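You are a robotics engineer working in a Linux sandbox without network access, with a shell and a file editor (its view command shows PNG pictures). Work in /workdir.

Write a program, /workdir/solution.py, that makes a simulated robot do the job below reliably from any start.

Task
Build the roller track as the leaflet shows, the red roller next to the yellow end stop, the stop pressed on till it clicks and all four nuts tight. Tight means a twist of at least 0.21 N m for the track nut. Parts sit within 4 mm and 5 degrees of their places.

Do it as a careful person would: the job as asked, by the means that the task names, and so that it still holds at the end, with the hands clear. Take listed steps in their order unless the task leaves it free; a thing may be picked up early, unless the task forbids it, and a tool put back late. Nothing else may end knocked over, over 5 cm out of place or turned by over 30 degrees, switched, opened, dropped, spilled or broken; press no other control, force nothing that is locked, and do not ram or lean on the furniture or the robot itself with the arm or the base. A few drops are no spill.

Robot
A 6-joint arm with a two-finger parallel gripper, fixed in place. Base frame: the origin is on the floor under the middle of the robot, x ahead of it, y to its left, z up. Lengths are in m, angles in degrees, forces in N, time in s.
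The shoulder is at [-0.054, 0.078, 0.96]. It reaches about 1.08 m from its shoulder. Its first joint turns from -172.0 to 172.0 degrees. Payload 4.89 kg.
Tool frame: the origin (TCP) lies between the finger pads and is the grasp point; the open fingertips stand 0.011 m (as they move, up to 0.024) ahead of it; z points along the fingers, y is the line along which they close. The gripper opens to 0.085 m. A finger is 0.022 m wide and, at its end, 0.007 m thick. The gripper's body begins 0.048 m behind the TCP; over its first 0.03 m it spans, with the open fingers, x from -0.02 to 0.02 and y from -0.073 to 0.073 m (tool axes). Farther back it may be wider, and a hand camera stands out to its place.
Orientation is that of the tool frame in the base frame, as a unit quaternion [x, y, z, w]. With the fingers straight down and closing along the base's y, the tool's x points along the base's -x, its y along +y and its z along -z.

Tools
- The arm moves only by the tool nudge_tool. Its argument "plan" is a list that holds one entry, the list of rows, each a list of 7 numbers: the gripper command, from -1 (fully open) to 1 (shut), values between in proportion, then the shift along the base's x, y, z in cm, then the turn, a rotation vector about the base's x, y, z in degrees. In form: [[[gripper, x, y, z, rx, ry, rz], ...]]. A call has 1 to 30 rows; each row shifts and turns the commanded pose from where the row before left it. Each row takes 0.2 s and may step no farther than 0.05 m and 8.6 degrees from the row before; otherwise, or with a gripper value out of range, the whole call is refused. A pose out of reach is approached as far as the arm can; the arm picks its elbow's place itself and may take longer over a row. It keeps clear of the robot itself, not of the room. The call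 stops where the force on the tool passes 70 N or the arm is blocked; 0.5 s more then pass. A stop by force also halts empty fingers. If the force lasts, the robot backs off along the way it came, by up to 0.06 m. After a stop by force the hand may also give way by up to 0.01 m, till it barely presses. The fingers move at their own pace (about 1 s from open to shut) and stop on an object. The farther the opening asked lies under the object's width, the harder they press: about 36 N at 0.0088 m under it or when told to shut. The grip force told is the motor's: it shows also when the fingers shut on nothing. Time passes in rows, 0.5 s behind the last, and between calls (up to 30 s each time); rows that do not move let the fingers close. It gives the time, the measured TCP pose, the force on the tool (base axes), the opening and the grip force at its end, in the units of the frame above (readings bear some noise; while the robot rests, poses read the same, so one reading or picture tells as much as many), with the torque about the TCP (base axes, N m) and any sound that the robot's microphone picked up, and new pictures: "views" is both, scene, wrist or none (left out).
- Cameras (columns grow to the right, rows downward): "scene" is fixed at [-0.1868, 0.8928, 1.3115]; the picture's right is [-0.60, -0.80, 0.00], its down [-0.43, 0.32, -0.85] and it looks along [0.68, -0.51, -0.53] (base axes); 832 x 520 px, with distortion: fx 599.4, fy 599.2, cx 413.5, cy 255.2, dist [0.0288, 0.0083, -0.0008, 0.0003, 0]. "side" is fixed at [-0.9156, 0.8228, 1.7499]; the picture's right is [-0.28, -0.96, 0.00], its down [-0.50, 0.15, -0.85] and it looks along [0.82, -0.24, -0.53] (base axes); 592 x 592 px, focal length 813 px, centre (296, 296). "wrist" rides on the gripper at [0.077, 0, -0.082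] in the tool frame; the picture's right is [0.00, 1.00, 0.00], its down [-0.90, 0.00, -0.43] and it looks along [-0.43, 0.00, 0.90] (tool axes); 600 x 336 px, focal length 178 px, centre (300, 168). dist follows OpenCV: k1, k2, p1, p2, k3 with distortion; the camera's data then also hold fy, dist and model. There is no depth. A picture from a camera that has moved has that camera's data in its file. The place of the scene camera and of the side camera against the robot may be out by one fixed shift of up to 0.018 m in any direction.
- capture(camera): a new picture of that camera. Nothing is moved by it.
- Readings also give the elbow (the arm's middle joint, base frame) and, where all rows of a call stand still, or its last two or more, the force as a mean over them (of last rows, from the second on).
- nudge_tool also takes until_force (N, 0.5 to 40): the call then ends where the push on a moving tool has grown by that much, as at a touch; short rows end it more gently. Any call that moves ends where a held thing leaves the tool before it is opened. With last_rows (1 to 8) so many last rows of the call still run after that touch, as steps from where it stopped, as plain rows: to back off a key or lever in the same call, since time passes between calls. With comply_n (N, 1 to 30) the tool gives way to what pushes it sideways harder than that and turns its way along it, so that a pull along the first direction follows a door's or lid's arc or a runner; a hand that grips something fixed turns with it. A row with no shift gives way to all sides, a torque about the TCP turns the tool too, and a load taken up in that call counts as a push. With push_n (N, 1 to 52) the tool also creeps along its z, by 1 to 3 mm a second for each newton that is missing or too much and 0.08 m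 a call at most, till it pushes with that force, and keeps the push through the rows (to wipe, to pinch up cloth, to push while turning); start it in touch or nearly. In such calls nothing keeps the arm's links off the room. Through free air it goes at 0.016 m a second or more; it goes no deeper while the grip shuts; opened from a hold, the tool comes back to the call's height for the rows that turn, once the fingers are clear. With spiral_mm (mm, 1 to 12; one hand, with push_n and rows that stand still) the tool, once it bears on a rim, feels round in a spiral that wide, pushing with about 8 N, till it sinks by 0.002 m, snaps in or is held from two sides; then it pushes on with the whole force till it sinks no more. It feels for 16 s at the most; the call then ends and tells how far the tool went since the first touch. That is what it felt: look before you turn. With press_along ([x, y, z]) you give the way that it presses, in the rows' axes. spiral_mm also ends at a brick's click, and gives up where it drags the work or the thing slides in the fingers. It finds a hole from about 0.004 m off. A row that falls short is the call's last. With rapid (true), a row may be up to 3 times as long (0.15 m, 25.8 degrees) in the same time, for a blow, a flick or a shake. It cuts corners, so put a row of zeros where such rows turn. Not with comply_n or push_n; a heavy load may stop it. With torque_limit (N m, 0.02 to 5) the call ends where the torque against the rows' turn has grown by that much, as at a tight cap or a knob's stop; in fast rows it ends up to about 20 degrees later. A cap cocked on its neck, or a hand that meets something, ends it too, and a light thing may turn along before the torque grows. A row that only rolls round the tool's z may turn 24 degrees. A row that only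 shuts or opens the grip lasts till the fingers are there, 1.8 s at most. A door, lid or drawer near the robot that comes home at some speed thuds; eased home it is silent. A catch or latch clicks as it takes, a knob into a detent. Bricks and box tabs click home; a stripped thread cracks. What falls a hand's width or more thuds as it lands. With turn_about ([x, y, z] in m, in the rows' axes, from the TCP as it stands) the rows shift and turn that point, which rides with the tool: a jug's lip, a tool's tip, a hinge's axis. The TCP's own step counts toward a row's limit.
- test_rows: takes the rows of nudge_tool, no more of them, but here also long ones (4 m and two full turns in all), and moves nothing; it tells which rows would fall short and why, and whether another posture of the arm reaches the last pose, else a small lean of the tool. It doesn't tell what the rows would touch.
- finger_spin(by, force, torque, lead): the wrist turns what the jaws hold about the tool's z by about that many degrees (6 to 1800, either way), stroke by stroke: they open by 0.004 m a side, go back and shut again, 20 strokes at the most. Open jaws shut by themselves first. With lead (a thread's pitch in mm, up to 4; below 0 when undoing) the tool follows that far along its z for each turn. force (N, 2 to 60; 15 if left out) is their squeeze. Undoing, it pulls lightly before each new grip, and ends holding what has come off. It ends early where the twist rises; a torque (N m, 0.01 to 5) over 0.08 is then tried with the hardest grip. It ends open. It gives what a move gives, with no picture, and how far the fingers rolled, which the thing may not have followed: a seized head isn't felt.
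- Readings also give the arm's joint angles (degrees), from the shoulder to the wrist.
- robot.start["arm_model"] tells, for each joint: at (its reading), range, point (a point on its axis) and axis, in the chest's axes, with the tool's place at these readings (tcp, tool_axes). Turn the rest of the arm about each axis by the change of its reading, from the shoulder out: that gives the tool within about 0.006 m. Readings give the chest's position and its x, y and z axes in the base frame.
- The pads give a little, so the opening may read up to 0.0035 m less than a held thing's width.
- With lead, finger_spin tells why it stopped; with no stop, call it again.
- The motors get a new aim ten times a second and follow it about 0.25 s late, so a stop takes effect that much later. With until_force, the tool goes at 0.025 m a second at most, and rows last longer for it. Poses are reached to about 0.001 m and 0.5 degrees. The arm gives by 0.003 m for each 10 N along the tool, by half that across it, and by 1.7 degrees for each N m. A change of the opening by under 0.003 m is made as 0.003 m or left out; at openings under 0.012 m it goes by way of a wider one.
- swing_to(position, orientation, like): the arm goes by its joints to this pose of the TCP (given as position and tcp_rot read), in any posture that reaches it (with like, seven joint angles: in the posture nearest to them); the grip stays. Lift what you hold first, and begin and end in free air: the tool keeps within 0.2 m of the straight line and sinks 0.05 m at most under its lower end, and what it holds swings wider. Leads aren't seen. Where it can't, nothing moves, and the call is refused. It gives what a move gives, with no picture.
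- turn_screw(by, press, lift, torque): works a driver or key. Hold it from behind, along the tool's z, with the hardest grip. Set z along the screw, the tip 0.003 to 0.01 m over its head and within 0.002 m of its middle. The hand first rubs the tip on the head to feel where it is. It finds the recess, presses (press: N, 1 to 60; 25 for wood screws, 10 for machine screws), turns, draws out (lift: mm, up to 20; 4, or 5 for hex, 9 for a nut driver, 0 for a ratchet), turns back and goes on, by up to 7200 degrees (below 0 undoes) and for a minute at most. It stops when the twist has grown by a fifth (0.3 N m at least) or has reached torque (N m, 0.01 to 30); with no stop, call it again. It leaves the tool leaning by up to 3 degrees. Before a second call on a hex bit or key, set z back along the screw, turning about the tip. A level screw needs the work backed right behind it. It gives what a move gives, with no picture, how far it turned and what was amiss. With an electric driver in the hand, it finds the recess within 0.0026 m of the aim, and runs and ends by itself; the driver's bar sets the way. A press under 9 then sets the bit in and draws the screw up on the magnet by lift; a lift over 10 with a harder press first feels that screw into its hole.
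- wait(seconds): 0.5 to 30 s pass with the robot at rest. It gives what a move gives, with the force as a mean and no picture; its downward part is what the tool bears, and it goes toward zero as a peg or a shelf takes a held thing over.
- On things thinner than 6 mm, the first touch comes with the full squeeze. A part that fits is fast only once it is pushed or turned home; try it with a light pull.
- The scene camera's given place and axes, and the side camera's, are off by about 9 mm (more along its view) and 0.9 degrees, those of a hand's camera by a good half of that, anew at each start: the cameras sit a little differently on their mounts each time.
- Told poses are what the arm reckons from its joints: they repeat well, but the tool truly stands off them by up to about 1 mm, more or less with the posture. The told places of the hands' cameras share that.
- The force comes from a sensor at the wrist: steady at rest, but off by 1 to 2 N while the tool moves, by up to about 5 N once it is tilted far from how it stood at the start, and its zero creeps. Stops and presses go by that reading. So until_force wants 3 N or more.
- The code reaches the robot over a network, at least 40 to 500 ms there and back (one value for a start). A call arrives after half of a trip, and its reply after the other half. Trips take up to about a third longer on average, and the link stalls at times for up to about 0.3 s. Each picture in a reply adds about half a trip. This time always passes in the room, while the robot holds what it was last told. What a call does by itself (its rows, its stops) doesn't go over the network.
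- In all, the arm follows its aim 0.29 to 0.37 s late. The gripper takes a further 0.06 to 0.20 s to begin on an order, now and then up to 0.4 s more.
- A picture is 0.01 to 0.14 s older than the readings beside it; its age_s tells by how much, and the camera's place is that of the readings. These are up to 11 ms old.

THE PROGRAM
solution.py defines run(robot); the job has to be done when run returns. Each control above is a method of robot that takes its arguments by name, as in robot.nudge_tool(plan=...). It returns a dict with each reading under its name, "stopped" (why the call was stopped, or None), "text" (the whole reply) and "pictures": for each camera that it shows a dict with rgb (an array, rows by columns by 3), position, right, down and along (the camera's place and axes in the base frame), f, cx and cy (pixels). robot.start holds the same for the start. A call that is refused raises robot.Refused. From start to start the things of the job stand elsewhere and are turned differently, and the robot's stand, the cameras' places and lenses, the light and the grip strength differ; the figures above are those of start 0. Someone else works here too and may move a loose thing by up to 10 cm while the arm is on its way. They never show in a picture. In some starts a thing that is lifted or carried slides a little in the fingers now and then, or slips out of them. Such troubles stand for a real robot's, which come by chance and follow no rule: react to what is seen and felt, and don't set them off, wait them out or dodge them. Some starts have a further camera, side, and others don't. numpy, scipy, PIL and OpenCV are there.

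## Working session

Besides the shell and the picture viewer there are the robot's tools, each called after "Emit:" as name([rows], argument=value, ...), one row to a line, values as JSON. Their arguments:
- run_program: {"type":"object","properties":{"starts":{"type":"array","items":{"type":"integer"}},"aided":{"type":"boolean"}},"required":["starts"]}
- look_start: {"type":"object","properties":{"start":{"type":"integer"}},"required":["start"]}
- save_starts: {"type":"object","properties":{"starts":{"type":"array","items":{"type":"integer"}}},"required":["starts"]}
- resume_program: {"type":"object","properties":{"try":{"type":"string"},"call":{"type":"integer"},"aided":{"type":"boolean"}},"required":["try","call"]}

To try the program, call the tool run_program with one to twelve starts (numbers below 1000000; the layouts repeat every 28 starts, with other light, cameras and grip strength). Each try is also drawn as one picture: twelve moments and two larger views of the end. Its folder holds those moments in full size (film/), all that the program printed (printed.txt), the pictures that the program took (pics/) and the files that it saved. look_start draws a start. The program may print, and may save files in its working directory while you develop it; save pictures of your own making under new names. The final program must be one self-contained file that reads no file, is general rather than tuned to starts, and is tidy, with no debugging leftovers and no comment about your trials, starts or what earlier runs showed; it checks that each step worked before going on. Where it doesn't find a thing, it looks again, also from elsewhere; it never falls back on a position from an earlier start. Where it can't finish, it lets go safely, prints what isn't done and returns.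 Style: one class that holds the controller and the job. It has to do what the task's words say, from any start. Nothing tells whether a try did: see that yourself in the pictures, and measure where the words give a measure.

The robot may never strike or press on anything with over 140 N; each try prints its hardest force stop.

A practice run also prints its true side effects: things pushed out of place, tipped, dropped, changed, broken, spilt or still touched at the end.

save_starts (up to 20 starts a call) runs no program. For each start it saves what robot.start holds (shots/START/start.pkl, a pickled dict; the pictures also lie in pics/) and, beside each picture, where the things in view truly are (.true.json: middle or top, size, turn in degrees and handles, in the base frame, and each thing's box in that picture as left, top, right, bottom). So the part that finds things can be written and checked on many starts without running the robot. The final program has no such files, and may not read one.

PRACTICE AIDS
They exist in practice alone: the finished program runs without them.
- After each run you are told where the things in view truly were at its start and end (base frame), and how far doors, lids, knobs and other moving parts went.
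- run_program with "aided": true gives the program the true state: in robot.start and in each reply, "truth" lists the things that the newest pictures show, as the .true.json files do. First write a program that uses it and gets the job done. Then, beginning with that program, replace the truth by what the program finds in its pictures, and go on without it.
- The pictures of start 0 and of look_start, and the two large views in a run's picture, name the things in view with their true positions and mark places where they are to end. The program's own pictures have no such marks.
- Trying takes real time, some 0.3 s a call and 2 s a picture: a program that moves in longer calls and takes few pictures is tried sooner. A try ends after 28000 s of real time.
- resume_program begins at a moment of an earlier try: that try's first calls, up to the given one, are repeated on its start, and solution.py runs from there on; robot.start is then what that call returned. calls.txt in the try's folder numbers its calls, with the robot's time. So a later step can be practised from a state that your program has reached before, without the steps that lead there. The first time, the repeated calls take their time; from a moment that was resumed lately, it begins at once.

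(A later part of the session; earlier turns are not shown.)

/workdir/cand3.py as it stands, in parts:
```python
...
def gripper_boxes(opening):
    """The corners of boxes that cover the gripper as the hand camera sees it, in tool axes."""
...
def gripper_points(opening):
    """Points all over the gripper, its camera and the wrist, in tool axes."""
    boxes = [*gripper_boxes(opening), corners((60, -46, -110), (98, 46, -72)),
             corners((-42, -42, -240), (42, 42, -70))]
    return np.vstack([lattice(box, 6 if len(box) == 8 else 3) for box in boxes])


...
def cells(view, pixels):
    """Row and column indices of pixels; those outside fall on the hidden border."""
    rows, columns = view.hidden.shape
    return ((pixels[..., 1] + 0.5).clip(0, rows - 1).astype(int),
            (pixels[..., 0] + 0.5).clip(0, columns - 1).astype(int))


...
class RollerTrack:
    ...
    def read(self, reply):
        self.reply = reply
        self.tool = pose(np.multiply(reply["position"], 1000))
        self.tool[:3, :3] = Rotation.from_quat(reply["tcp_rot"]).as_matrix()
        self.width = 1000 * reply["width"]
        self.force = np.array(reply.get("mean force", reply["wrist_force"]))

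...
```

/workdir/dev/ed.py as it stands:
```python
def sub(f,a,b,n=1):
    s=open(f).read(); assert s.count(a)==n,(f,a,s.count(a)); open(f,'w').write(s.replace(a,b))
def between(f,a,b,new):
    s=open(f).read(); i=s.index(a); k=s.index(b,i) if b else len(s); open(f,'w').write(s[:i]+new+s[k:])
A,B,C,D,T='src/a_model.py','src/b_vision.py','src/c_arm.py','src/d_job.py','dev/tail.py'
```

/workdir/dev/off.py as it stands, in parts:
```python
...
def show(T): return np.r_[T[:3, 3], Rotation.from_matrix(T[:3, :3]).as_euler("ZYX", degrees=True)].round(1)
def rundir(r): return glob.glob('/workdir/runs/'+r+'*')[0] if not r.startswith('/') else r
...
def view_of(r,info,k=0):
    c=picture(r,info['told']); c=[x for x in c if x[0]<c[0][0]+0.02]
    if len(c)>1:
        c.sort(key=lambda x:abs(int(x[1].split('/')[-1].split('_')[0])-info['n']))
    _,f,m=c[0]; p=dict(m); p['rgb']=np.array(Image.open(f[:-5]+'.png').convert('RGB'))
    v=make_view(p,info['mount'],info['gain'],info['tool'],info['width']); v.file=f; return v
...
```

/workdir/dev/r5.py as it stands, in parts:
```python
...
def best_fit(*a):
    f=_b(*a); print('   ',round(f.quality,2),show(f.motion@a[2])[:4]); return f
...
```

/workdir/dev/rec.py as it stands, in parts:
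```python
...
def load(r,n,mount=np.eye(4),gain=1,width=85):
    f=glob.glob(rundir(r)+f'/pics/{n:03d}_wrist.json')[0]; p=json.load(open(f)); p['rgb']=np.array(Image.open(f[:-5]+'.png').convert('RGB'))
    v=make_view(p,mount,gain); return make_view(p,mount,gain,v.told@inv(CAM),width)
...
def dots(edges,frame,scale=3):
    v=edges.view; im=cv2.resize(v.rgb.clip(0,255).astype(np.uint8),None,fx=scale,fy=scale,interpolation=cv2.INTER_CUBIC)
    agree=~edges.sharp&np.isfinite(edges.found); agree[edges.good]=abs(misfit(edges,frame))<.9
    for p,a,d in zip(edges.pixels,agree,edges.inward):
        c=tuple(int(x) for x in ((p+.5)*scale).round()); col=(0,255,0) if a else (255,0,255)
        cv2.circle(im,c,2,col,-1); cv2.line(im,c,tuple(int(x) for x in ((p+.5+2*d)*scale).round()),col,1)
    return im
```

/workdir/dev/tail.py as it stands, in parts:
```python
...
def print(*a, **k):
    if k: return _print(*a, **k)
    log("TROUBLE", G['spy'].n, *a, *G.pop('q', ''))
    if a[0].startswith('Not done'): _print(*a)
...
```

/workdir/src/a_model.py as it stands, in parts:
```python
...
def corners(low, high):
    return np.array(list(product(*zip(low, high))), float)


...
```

View /workdir/v/a.png

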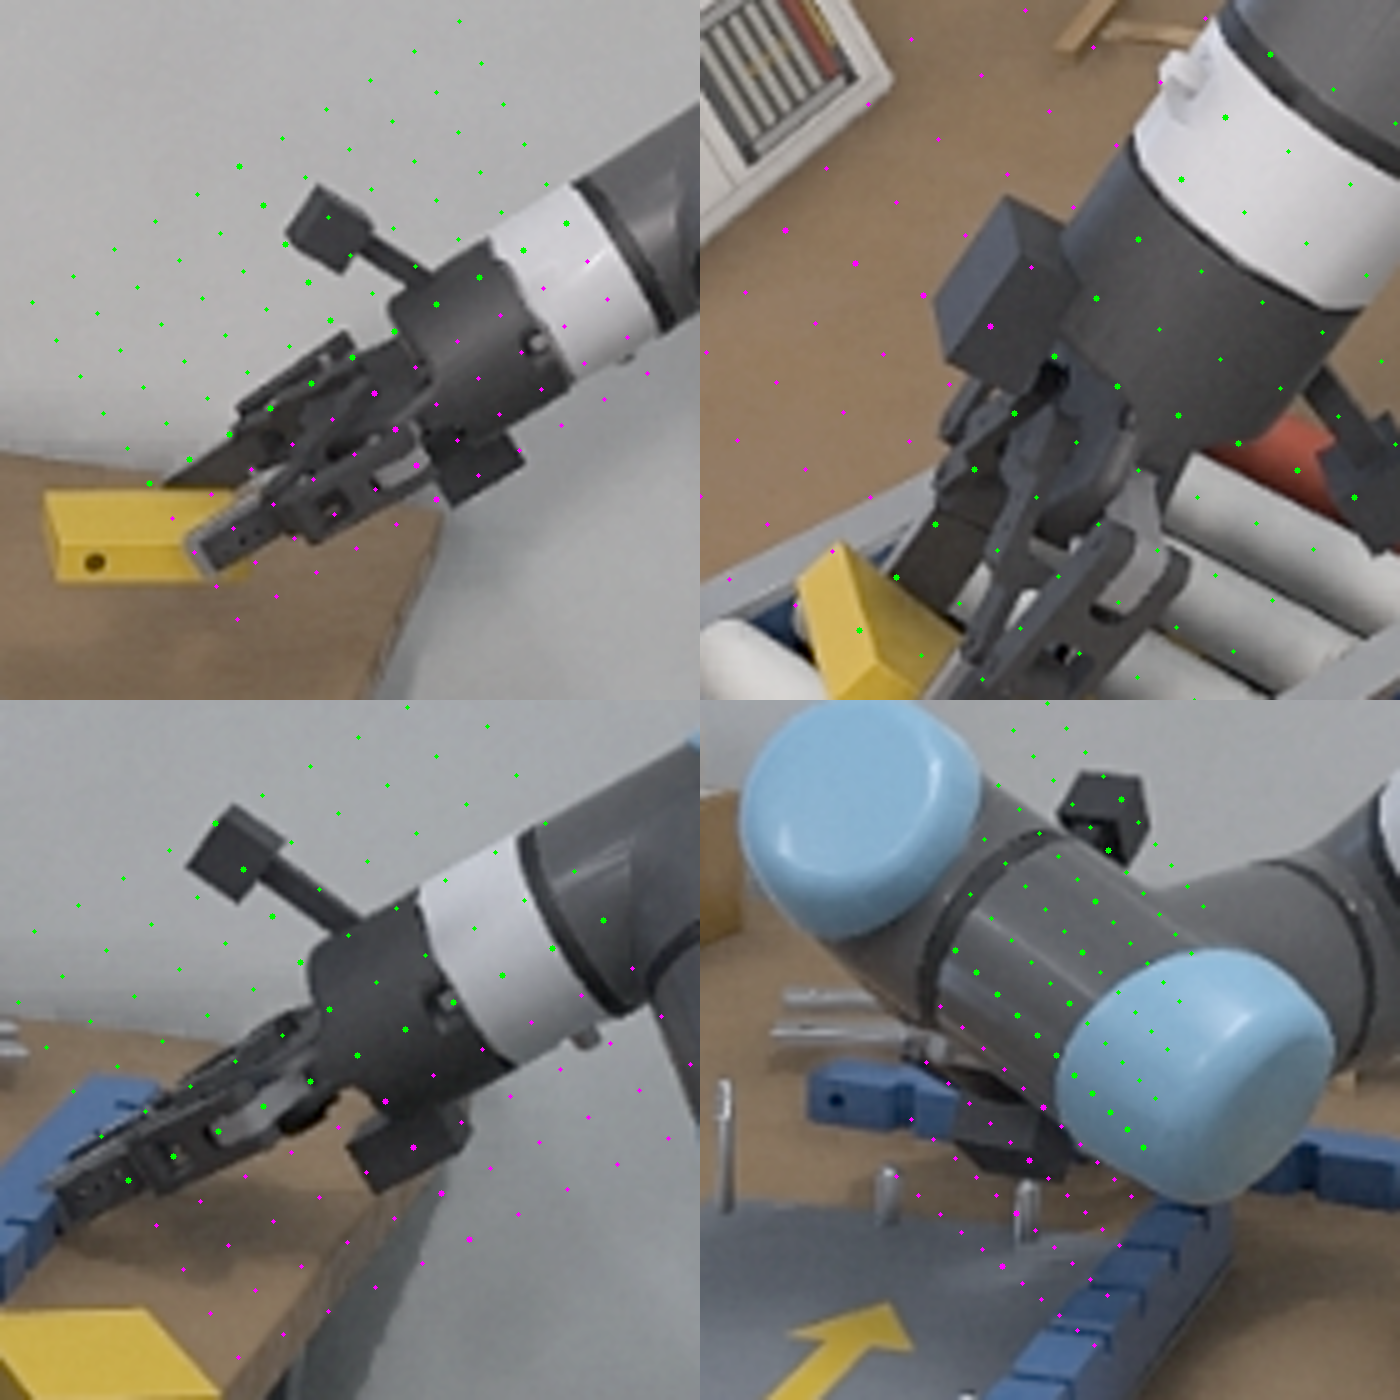

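```bash
cd /workdir && python - <<'E'
exec(open('dev/ed.py').read())
sub(B,'''    """Points all over the gripper, its camera and the wrist, in tool axes."""
    boxes = [*gripper_boxes(opening), corners((60, -46, -110), (98, 46, -72)),
             corners((-42, -42, -240), (42, 42, -70))]''','''    """Points all over the gripper, its camera, the block opposite and the wrist, in tool axes."""
    boxes = [*gripper_boxes(opening), corners((60, -46, -110), (98, 46, -72)),
             corners((-59, -20, -118), (-36, 20, -75)), corners((-42, -42, -240), (42, 42, -70))]''')
E
cat > dev/r8.py <<'E'
exec(open('/workdir/dev/rec.py').read())
import os
r='035_start132'
f=min([f for f in pickle.load(open(rundir(r)+'/fits.pkl','rb')) if f['who']=='check_hold'],key=lambda f:abs(f['n']-172)); v=view_of(r,f['views'][0])
fit=best_fit([v],f['parts'],f['frame'],f['spread'],f['others']); e=fit.outlines[0]; print(fit.quality)
ins=cells(v,e.pixels+e.depth*e.inward); print(v.smooth[ins].round()[::4], v.colours[(*ins,e.colour)].round(1), e.found.round(1))
Image.fromarray(dots(e,fit.motion@f['frame'],5)[550:1500,1100:1900]).save('/workdir/v/a.png')
Q={}
for d in sorted(glob.glob('/workdir/runs/0[23]*')):
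    if os.path.exists(d+'/fits.pkl'):
        for f in pickle.load(open(d+'/fits.pkl','rb')):
            if f['who'] in('check_hold','sight') and f['parts'][0][0]=='stop': Q.setdefault(f['who'],[]).append((round(f['quality'],2),d[-12:],f['n']))
for k,q in Q.items(): print(k,len(q),sorted(q)[:12])
E
python dev/r8.py | sed 's/np.float64//g'
```

```text
0.2848879476388295
[[136. 110.  72.]
 [212. 156.  41.]
 [161. 123.  60.]
 [207. 153.  45.]
 [176. 133.  49.]
 [157. 122.  68.]
 [145. 112.  58.]
 [163. 125.  63.]
 [160. 119.  45.]] [0.  0.  0.3 0.5 1.  1.  1.  1.  0.3 0.3 0.7 0.7 1.  1.  1.  1.  1.  1.  1.  1.  0.  0.1 0.4 0.3 0.1 0.  0.  0.  0.2 0.9 0.9 1.  1.  1.  1.  1. ] [ nan  nan -1.2  nan  nan  nan  nan  0.2  0.1  0.   0.   0.1 -0.   0.  -0.1 -0.1 -0.6 -0.5 -0.5 -0.5  0.5  0.6  0.8  1.5  nan  1.7  nan  nan  0.  -0.2 -1.4 -1.4 -1.6  nan  nan -0.2]
sight 130 [((0.11), '024_start137', 44), ((0.59), '020_start110', 529), ((0.63), '025_start145', 658), ((0.65), '035_start144', 200), ((0.67), '025_start142', 811), ((0.71), '025_start143', 617), ((0.73), '020_start111', 42), ((0.73), '035_start132', 162), ((0.74), '020_start108', 433), ((0.74), '021_start117', 568), ((0.76), '022_start122', 561), ((0.76), '022_start125', 471)]
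check_hold 74 [((0.28), '035_start132', 171), ((0.28), '035_start132', 171), ((0.55), '020_start110', 558), ((0.56), '020_start110', 560), ((0.59), '028_start201', 831), ((0.61), '020_start110', 553), ((0.68), '020_start110', 552), ((0.68), '020_start113', 558), ((0.68), '022_start125', 502), ((0.68), '025_start145', 689), ((0.68), '035_start132', 202), ((0.68), '035_start144', 215)]
```

View /workdir/v/a.png

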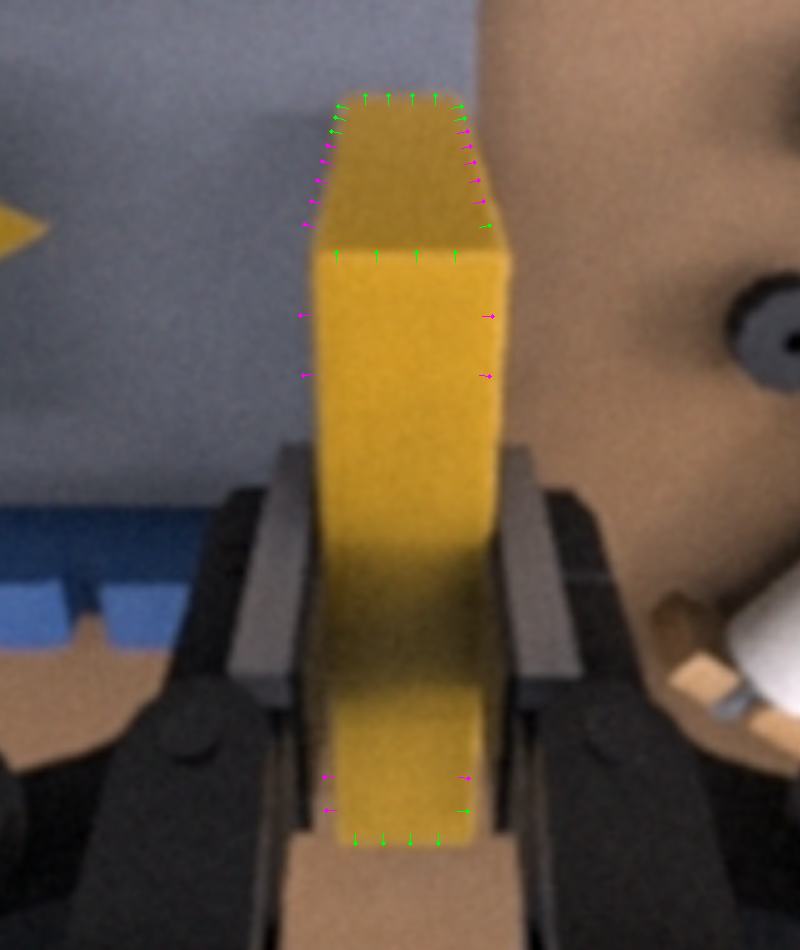

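```bash
cd /workdir && cat > dev/r9.py <<'E'
exec(open('/workdir/dev/off.py').read())
import os
rows=[]
runs=[d for d in sorted(glob.glob('/workdir/runs/02[3-9]*')+glob.glob('/workdir/runs/03*')) if os.path.exists(d+'/fits.pkl')][int(sys.argv[1])::2]
for d in runs:
    F=[f for f in pickle.load(open(d+'/fits.pkl','rb')) if f['who']=='check_hold' and len(f['spread'])==2]
    for i,f in enumerate(F):
        kind=f['parts'][0][0]
        if not (i%5==0 or f['quality']<.55 or kind=='stop'): continue
        try: v=view_of(d,f['views'][0])
        except Exception as e: continue
        out=[]
        for a in (0.4,1.3):
            sp=[f['spread'][0],(f['spread'][1][0],a,*f['spread'][1][2:])]
            fit=best_fit([v],f['parts'],f['frame'],sp,f['others']); out.append([fit.quality,*show(inv(f['frame'])@fit.motion@f['frame'])[:5]])
        rows.append((d[-12:],f['n'],kind,np.array(out)))
pickle.dump(rows,open(f'/tmp/r9_{sys.argv[1]}.pkl','wb'))
E
(OMP_NUM_THREADS=1 timeout 570 python dev/r9.py 0 & OMP_NUM_THREADS=1 timeout 570 python dev/r9.py 1; wait); python - <<'E'
import pickle,numpy as np
R=pickle.load(open('/tmp/r9_0.pkl','rb'))+pickle.load(open('/tmp/r9_1.pkl','rb'))
np.set_printoptions(suppress=True,precision=2,linewidth=200)
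for kind in sorted({r[2] for r in R}):
    A=np.array([r[3] for r in R if r[2]==kind]); print(kind,len(A),'q',np.percentile(A[:,0,0],[0,2,10,50]),np.percentile(A[:,1,0],[0,2,10,50]),'|y|',np.percentile(abs(A[:,0,2]),[90,100]),np.percentile(abs(A[:,1,2]),[90,100]))
for r in R:
    if abs(r[3][0,1:]-r[3][1,1:]).max()>.9: print(r[:3],r[3].ravel())
E
```

```text
bar 32 q [0.61 0.62 0.65 0.7 ] [0.57 0.6  0.65 0.7 ] |y| [0.5 0.7] [0.6 0.7]
nut 12 q [0.12 0.14 0.27 0.88] [0.12 0.14 0.27 0.88] |y| [0.29 0.4 ] [0.29 0.8 ]
rail 70 q [0.33 0.66 0.76 0.9 ] [0.34 0.66 0.76 0.9 ] |y| [0.51 0.7 ] [0.51 0.7 ]
red roller 16 q [0.73 0.74 0.78 0.83] [0.73 0.73 0.76 0.85] |y| [0.55 0.6 ] [0.65 0.8 ]
roller 66 q [0.17 0.54 0.63 0.83] [0.16 0.56 0.66 0.83] |y| [0.4 0.5] [0.5 0.7]
stop 45 q [0.28 0.55 0.68 0.86] [0.59 0.67 0.7  0.86] |y| [0.56 0.9 ] [0.66 1.2 ]
('024_start132', 272, 'bar') [ 0.63 -0.4   0.5   1.7  -0.3   3.1   0.57 -0.9   0.7   0.3  -0.4   2.4 ]
('024_start134', 177, 'red roller') [ 0.82 -0.1   0.5  -0.   -0.1  -0.    0.96 -0.    0.8   1.1  -0.1  -0.4 ]
('024_start136', 173, 'red roller') [ 0.95  0.2  -0.    0.9  -0.   -0.5   0.8  -0.8  -0.    0.7  -0.    0.1 ]
('035_start132', 171, 'stop') [ 0.28  0.1   0.1   0.3  -0.   -0.1   0.8   0.    1.2   0.6   0.   -0.2 ]
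('024_start135', 162, 'roller') [ 0.54  0.1  -0.    0.1  -0.    0.    0.65 -1.   -0.2   1.6   0.1   1.4 ]
('024_start135', 165, 'roller') [ 0.86 -1.1  -0.5   1.6  -0.    0.3   0.77 -0.4  -0.4   0.2  -0.   -0.2 ]
('025_start141', 182, 'roller') [ 0.76 -0.3  -0.1  -0.   -0.1  -0.    0.9  -0.3  -0.3   1.1  -0.1  -1.8 ]
```

```bash
cd /workdir && ls && wc -l src/* && grep -n "spreads" src/d_job.py
```

```text
__pycache__
cand1.py
cand2.py
cand3.py
dev
final.sh
lg.sh
mk.sh
pics
runs
shots
solution.py
src
src_bak1
src_bak2
src_bak3
src_bak4
src_bak5
src_bak6
start0
v
  263 src/a_model.py
  541 src/b_vision.py
  248 src/c_arm.py
  750 src/d_job.py
 1802 total
181:        spreads = [(slide, 0.4, slide / firm, 0.05, turn / firm, 0.2)
183:        fit = best_fit([view], [(kind, place)], frame, spreads[:2], self.assembly())
185:            fit = best_fit([view], [(kind, place)], frame, spreads, self.assembly())
```

```bash
cd /workdir && cat src/d_job.py | sed -n 1,330p
```

```text
    # ---- What lies where ----

    def assembly(self):
        return [(kind, self.bed @ place) for kind, place in self.built]

    def in_hand(self):
        return [(self.held.kind, self.tool @ self.held.grip)] if self.held else []

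    def others(self, part=None):
        """All that is known to lie about, but for one loose part."""
        return self.assembly() + [other for other in self.loose if other is not part]

    def obstacles(self, part=None):
        return self.others(part) + [("pin", self.bed @ pin) for pin in PINS] + self.bumps

    def missing(self, kind):
        return HANDLING[kind].count - sum(name == kind for name, _ in self.others())

    def loose_parts(self, kind):
        parts = [part for part in self.loose if part[0] == kind]
        if not parts:
            raise RuntimeError(f"no loose {kind} is in sight")
        return parts

    def track(self, views, wide=(15, 15, 1, 0.05, 0.05, 6), fresh=()):
        """Update the bed's pose from pictures. Rollers roll in their slots and only hide things."""
        bed = levelled(self.bed, self.table[2, 3])
        firm = [(kind, bed @ place) for kind, place in self.built if "roller" not in kind]
        others = [part for part in self.assembly() if "roller" in part[0]]
        others += [*fresh, *self.in_hand(), *self.loose, *(("pin", bed @ pin) for pin in PINS)]
        others += [("axle", place) for kind, place in others if "roller" in kind]
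        fit = best_fit(views, firm, bed, [(2, 2, 0.5, 0.05, 0.05, 0.7), wide], others)
        place = fit.motion @ bed
        if fit.quality < (0.38 if norm((place - bed)[:3, 3]) > 3 else 0.3):
            raise RuntimeError("the track is not where it was seen")
        self.bed = levelled(place, place[2, 3])
        if len(self.built) in (2, 3):
            self.gauge(views, others)

    def gauge(self, views, others):
        """Rails have play on their studs: measure the plate by itself, and each rail against it."""
        parts = self.assembly()
        fits = [register(views, [part], part[1], (1.5, 1.5, 0.1, 0.02, 0.02, 0.5),
                         others + [other for other in parts if other is not part])
                for part in parts]
        if fits[0].quality > 0.5:
            place = fits[0].motion @ self.bed
            self.bed = levelled(place, place[2, 3])
            for index, ((kind, place), fit) in enumerate(zip(parts, fits)):
                if index and fit.quality > 0.5:
                    self.built[index] = kind, levelled(inv(self.bed) @ fit.motion @ place, 23)

    def on_table(self, points):
        """Which points lie over the table. At its back, where the leaflet stands, they have to be
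        next to bare table."""
        aside, behind, _ = np.moveaxis(apply(inv(self.table), points), -1, 0)
        bare = KDTree(self.room[0][self.room[1] > 6, :2])
        near = bare.query(points[..., :2], distance_upper_bound=32)[0] < np.inf
        return (abs(aside) < self.table_end - 12) & (behind > -310) & (behind < 125 + 65 * near)

    def survey(self, seats=()):
        """Look over the whole table for the track, the loose parts and the room between them;
        and again from nearer and from aside if a part is missing. It may also have dropped into
        one of the given seats."""
        self.rise(150)
        self.opening, self.surveys = 12, self.surveys + 1
        views, frames = [], []
        for step, stagger, turn, distance in ((200, 0, 0, 420),
                                              (150, 90, 20 + 15 * (self.surveys % 4), 290)):
            if apply(inv(self.table), self.tool[:3, 3])[0] > 0:
                step = -step
            for index in range(5):
                pitch, side = ((-22, 1), (5, -1))[(index + self.surveys) % 2]
                frames.append(self.table @ pose(((index - 2) * step, -60 - side * stagger, 0)))
                heading = bearing(self.table[:3, 1]) + side * turn
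                views.append(self.look(self.viewpoint(frames[-1][:3, 3], heading, pitch, distance)))
            self.take_stock(views, frames, seats)
            if not any(map(self.missing, HANDLING)):
                break
        if self.missing("nut"):
            self.hunt(views)

    def seek_track(self, views):
        """Search widely for the track: about its last place, then to either side of that."""
        last = self.bed
        for shift in (0, -160, 160):
            self.bed = shifted(last, shift * self.table[:3, 0])
            with suppress(RuntimeError):
                self.track(views, (110, 110, 1, 0.05, 0.05, 30))
                return
        self.bed = last

    def take_stock(self, views, frames, seats):
        self.room = bare_table(views, self.table)
        if self.table_end is None:
            self.table, self.table_end = table_frame(*self.room, self.table)
        self.seek_track(views[1:4])
        known, self.loose = self.loose, []
        for part in known + [(kind, self.bed @ seat) for kind, seat in seats]:
            others = self.assembly() + [other for other in known
                                        if norm((other[1] - part[1])[:3, 3]) > 10]
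            self.accept(part[0], [fit_resting(views, *part, others)], 0.6)
        for fallen, kind in product((False, True), HANDLING):
            if not self.missing(kind) or (fallen and kind == "nut"):
                continue
            rests = SHAPES[kind].rests[:None if fallen or kind == "stop" else 1]
            finds, others = [], self.others()
            for rest in rests:
                found = [(*guess, view.camera[:3, 3]) for view, frame in zip(views, frames)
                         for guess in guesses(view, kind, rest, frame, others, self.on_table)]
                for _, place, eye in distinct(kind, found)[:5 + self.missing(kind)]:
                    if fallen:
                        finds.append(fit_fallen(views, kind, place, eye, others))
                    elif not clashes(kind, place, others):
                        finds.append(fit_resting(views, kind, place, others))
            self.accept(kind, finds, 0.45 if fallen else 0.58)

    def hunt(self, views):
        """Look closely at the places to which a missing nut may have tumbled."""
        others = self.others()
        finds = [fit_tumbled(views, point, others)
                 for point in nut_spots(views, self.table, others, self.on_table)]
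        on_plate = [fit_tumbled(views, apply(self.bed, (x, y, 22)), others)
                    for x, y in product((-138, 138), range(-60, 61, 20))]
        finds += [find for find in on_plate if find[1][2, 2] < 0.4]
        finds = [(quality, place) for quality, place in finds
                 if quality > 0.25 and self.may_lie("nut", pose(place[:3, 3]))]
        for _, place in distinct("nut", finds)[:6]:
            if self.missing("nut"):
                point = place[:3, 3]
                self.rise(150)
                close = [self.look(self.viewpoint(point, self.outward(point) + turn, pitch, 200))
                         for turn, pitch in ((-50, -15), (0, 15), (50, -15))]
                self.accept("nut", [fit_tumbled(close, point, self.others())], 0.53)

    def may_lie(self, kind, place):
        """Whether a part can be at a pose: over the table and clear of all that is known."""
        lowest = apply(place, SHAPES[kind].edges[:, :3])[:, 2].min() - self.table[2, 3]
        return (lowest > -6 and self.on_table(place[:3, 3])
                and not clashes(kind, place, self.others()))

    def accept(self, kind, finds, least):
        """Count the best finds of a kind as loose parts, as far as such parts are missing."""
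        for quality, place in ranked(finds):
            if quality > least and self.missing(kind) and self.may_lie(kind, place):
                self.loose.append((kind, place))

    def sight(self, part, view):
        """Update a loose part's pose from a close picture. Tells how far it was off."""
        kind, place = part
        tumbled = kind == "nut" and place[2, 2] < 0.99
        tilt = 8 if tumbled else 0.2
        spread = 9, 9, 1, tilt, tilt, tilt if kind == "nut" else 600 / SHAPES[kind].size[0]
        fit = register([view], [part], pose(place[:3, 3]), spread, self.others(part))
        if fit.quality < (0.33 if tumbled else 0.45):
            raise RuntimeError(f"the {kind} is not where it was seen")
        off = norm(bulk(kind, fit.motion @ place) - bulk(*part), axis=1).max()
        place[:] = unrolled(kind, fit.motion @ place)
        return off

    def lies_flat(self, part):
        """Whether a part rests on the table on one of its faces."""
        frame, size = footing(*part)
        return frame[2, 2] > 0.975 and frame[2, 3] - size[2] / 2 < self.table[2, 3] + 4

    def sits_at(self, part, seat, slack):
        """Whether both ends of a part are over their places in a seat, within the slack."""
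        kind, place = part
        end = SHAPES[kind].size / 2 * X * (kind != "nut")
        local = inv(self.bed @ seat) @ place
        miss = abs(local[:3, 3]) + abs(abs(local[:3, :3] @ end) - end)
        return norm(miss[:2]) < 5 and miss[2] < slack and local[2, 2] > 0.9

    def check_hold(self, view):
        """Measure how the held part lies between the fingers. Tells whether that could be seen."""
        kind = self.held.kind
        place = self.tool @ centred(kind, self.held.grip)
        frame = self.tool @ DOWN @ pose(-fingertip(self.width) * Z)
        firm = 4 if kind == "nut" else 1
        spreads = [(slide, 0.4, slide / firm, 0.05, turn / firm, 0.2)
                   for slide, turn in ((0.6, 0.3), (12, 12), (30, 35))]
        fit = best_fit([view], [(kind, place)], frame, spreads[:2], self.assembly())
        if fit.quality < 0.4:
            fit = best_fit([view], [(kind, place)], frame, spreads, self.assembly())
        if fit.quality > 0.33:
            self.held.grip = inv(self.tool) @ fit.motion @ place
        return fit.quality > 0.33

    def verify_hold(self, view):
        """Measure the hold. A part that hangs so that it can't be measured is lifted clear."""
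        if not self.check_hold(view) and self.held.kind != "nut":
            self.move(self.within_reach(shifted(self.aim, 60 * Z)))
            raise RuntimeError(f"the {self.held.kind} hangs askew in the fingers")

    # ---- Taking and carrying ----

    def crowding(self, tool, opening, obstacles):
        """A cost for a tool pose: high where it is out of reach, where the gripper comes near
        things, and where the wrist does or stands out over the table's ends."""
        if not (self.reaches(tool) and self.reaches(shifted(tool, 60 * Z), 2)):
            return np.inf
        points, joints = apply(tool, gripper_points(opening)), self.wrist_joints(tool)[0]
        near = [part for part in obstacles if gap(tool[None, :3, 3], [part]) < 200]
        _, behind, height = apply(inv(self.table), points).T
        leaflet = (135 + 0.5 * height - behind).min()
        clear = min(gap(points, near), height.min() + 3)
        aside, _, level = apply(inv(self.table), joints).T
        wrist = min(gap(joints, obstacles), level.min(), self.table_end - abs(aside).max()) - 70
        return (2 * max(0, 3 - clear) + 10 * max(0, -clear)
                + 0.1 * max(0, -leaflet) + 0.5 * max(0, -wrist))

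    def grasp_for(self, part, flip=False):
        """The best way to take a part: its cost, the tool pose, the opening and the width to grip.
        A grasp for a flip comes in aslant, from the side that is to come up."""
        kind, place = part
        handling, obstacles = HANDLING[kind], self.obstacles(part)
        frame, (length, width, tall) = footing(kind, place)
        yaws, plays, options = (0, 180), (18, 12, 8) if width > 40 else (12, 8), []
        if kind == "nut" and (not flip or place[2, 2] < -0.7):
            frame = pose(place[:3, 3], bearing(place[:3, 2]))
            yaws = range(0, 360, 20) if abs(place[2, 2]) > 0.9 else (0, 180, 15, 195, -15, 165)
            tall, plays = 16, plays if self.lies_flat(part) else (18, 12, 8)
        outlying = 0.3 * max(0, abs(apply(inv(self.table), place[:3, 3])[0]) - 330)
        if flip and kind == "rail":
            frame, yaws = frame @ pose(yaw=bearing(place[:3, 2] @ frame[:3, :3])), (0,)
            width, plays, options = 34, (2,), [(outlying, (11.5, 0, 0), FLIP)]
        elif flip:
            if abs(place[2, 0]) > 0.7:
                yaws = (bearing(place[:3, 2] @ frame[:3, :3]),)
            point = max(length / 2 - 26, -4), 0, max(tall / 2 - 24, 11 - tall / 2)
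            options = [(outlying, point, FLIP)]
        else:
            floor = self.table[2, 3] + (0.5 if tall < 10 else 4)
            for depth, back, lean in product(handling.depths, handling.offsets, range(0, 29, 7)):
                lowest = floor + 11 * np.sin(np.radians(lean))
                cost = (0.3 * lean + 4.5 * handling.offsets.index(back)
                        + 0.4 * (handling.depths[0] - depth))
                options.append((cost, (-back, 0, tall / 2 - depth, lowest), -lean))
        best = np.inf, None, None
        for yaw, (cost, point, pitch), play in product(yaws, options, plays):
            tool = frame @ pose(yaw=yaw) @ hand(point[:3], 0, pitch)
            lift = max(0, point[3] - tool[2, 3]) if len(point) > 3 else 0
            tool = shifted(tool, lift * Z) @ pose(-fingertip(width) * Z)
            cost += 0.01 * abs(self.posture(tool)[2]) + 0.15 * (18 - play) + 0.5 * lift
            if cost < best[0]:
                cost += self.crowding(tool, width + play, obstacles)
                best = min(best, (cost, tool, min(width + play, 85)), key=lambda grasp: grasp[0])
        return (*best, width)

    def travel(self, goal, verify=False):
        """Go to a pose from above, so high that all clears however the hand tips on the way. A
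        long part is turned over the table's front, where nothing tall stands; if asked, its hold
        is verified before it swings."""
        tops = [bulk(*part)[:, 2].max() for part in self.others()]
        body = gripper_points(self.opening)
        if self.held:
            body = np.vstack([body, bulk(self.held.kind, self.held.grip)])
        hangs = [-(body @ place[2, :3]).min() for place in [self.tool, *self.line_to(goal, 42)]]
        level = max(self.table[2, 3] + STUD_TOP, *tops) + 18 + max(35, *hangs)
        self.rise(level - self.table[2, 3])
        above = shifted(goal, max(0, (self.aim[2, 3] if self.held else level) - goal[2, 3]) * Z)
        if self.held and SHAPES[self.held.kind].size[0] > 100:
            self.move(self.drawn_back(self.aim))
            if verify and self.held.kind in ("rail", "bar"):
                self.verify_hold(self.look())
            self.move(self.drawn_back(above))
        self.move(self.within_reach(above))

    def drawn_back(self, tool):
        behind = apply(inv(self.table), (tool @ self.held.grip)[:3, 3])[1] + 30
        return self.within_reach(shifted(tool, -max(0, behind) * self.table[:3, 1]))

    def draw_out(self, part):
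        """Slide a part that is hemmed in toward bare table, with the shut fingertips on its top."""
        kind, place = part
        top = place[:3, 3] + footing(kind, place)[1][2] / 2 * Z

        def roughness(way):
            return sum(self.overhang(kind, shifted(place, share * way), part)
                       for share in (0.2, 0.4, 0.7, 1)) - 20 * self.on_table(top + 2 * way)

        way = min((45 * toward(angle) for angle in range(0, 360, 15)), key=roughness)
        tool = min((hand(top + fingertip(0) * Z, heading) for heading in range(0, 360, 20)),
                   key=lambda tool: abs(self.posture(tool)[2]) / 100 + sum(
                       self.crowding(shifted(tool, share * way), 0, self.obstacles(part))
                       for share in (0, 0.5, 1)))
        self.travel(shifted(tool, 45 * Z))
        self.touch(top)
        self.send(self.line_to(shifted(self.aim, way), 4), push_n=10)
        self.aim = self.tool

    def take(self, part, flip=False):
        """Pick a loose part up, looking at it closely first."""
        kind, place = part
        askew, off = kind == "nut" and not self.lies_flat(part), np.inf
        for turn in range(4):
            cost, tool, opening, width = self.grasp_for(part, flip)
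            if cost > 60 or sum(gap(bulk(*part), [bump]) < 20 for bump in self.bumps) > 3:
                self.bumps = []
                if not self.on_track(part):
                    self.draw_out(part)
                raise RuntimeError(f"the gripper can't get at the {kind}")
            top = bulk(*part)[:, 2].max() - apply(tool, fingertip(width) * Z)[2]
            self.opening = opening
            above = hand(tool[:3, 3], bearing(tool[:3, 1]) - 90) if flip else tool
            above = self.within_reach(shifted(above, (top + 45) * Z))
            if off < (5 if askew else 1.5) and norm(turn_between(self.aim, above)) < 25:
                break
            if not turn or norm(turn_between(self.aim, above)) > 10:
                self.travel(above)
            off = self.sight(part, self.look(above))
        if flip:
            self.move(shifted(tool, (top + 45) * Z))
        self.move(shifted(tool, (top + 12) * Z))
        if self.feel(tool, 13 if flip else 6, 6):
            if self.tool[2, 3] - tool[2, 3] > 3.5:
                tips = apply(self.tool, [(0, side * (opening / 2 + 3.5), fingertip(opening))
                                         for side in (-1, 1)])
                self.bumps += [("pin", pose(tip - 30 * Z)) for tip in tips]
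                raise RuntimeError(f"something is in the way to the {kind}")
            self.move(shifted(self.aim, 0.7 * Z))
        self.grip(0)
        if not (13 < self.width < 35 if askew else abs(self.width - width) < 2.5):
            raise RuntimeError(f"the fingers did not shut on the {kind}")
        self.loose, self.bumps = [other for other in self.loose if other is not part], []
        grip = inv(self.tool) @ (pose(place[:3, 3]) if askew else place)
        self.held = SimpleNamespace(kind=kind, grip=centred(kind, grip), askew=askew,
                                    opening=opening, width=13 if askew else self.width - 4)
        self.held.home = self.tool @ self.held.grip
```

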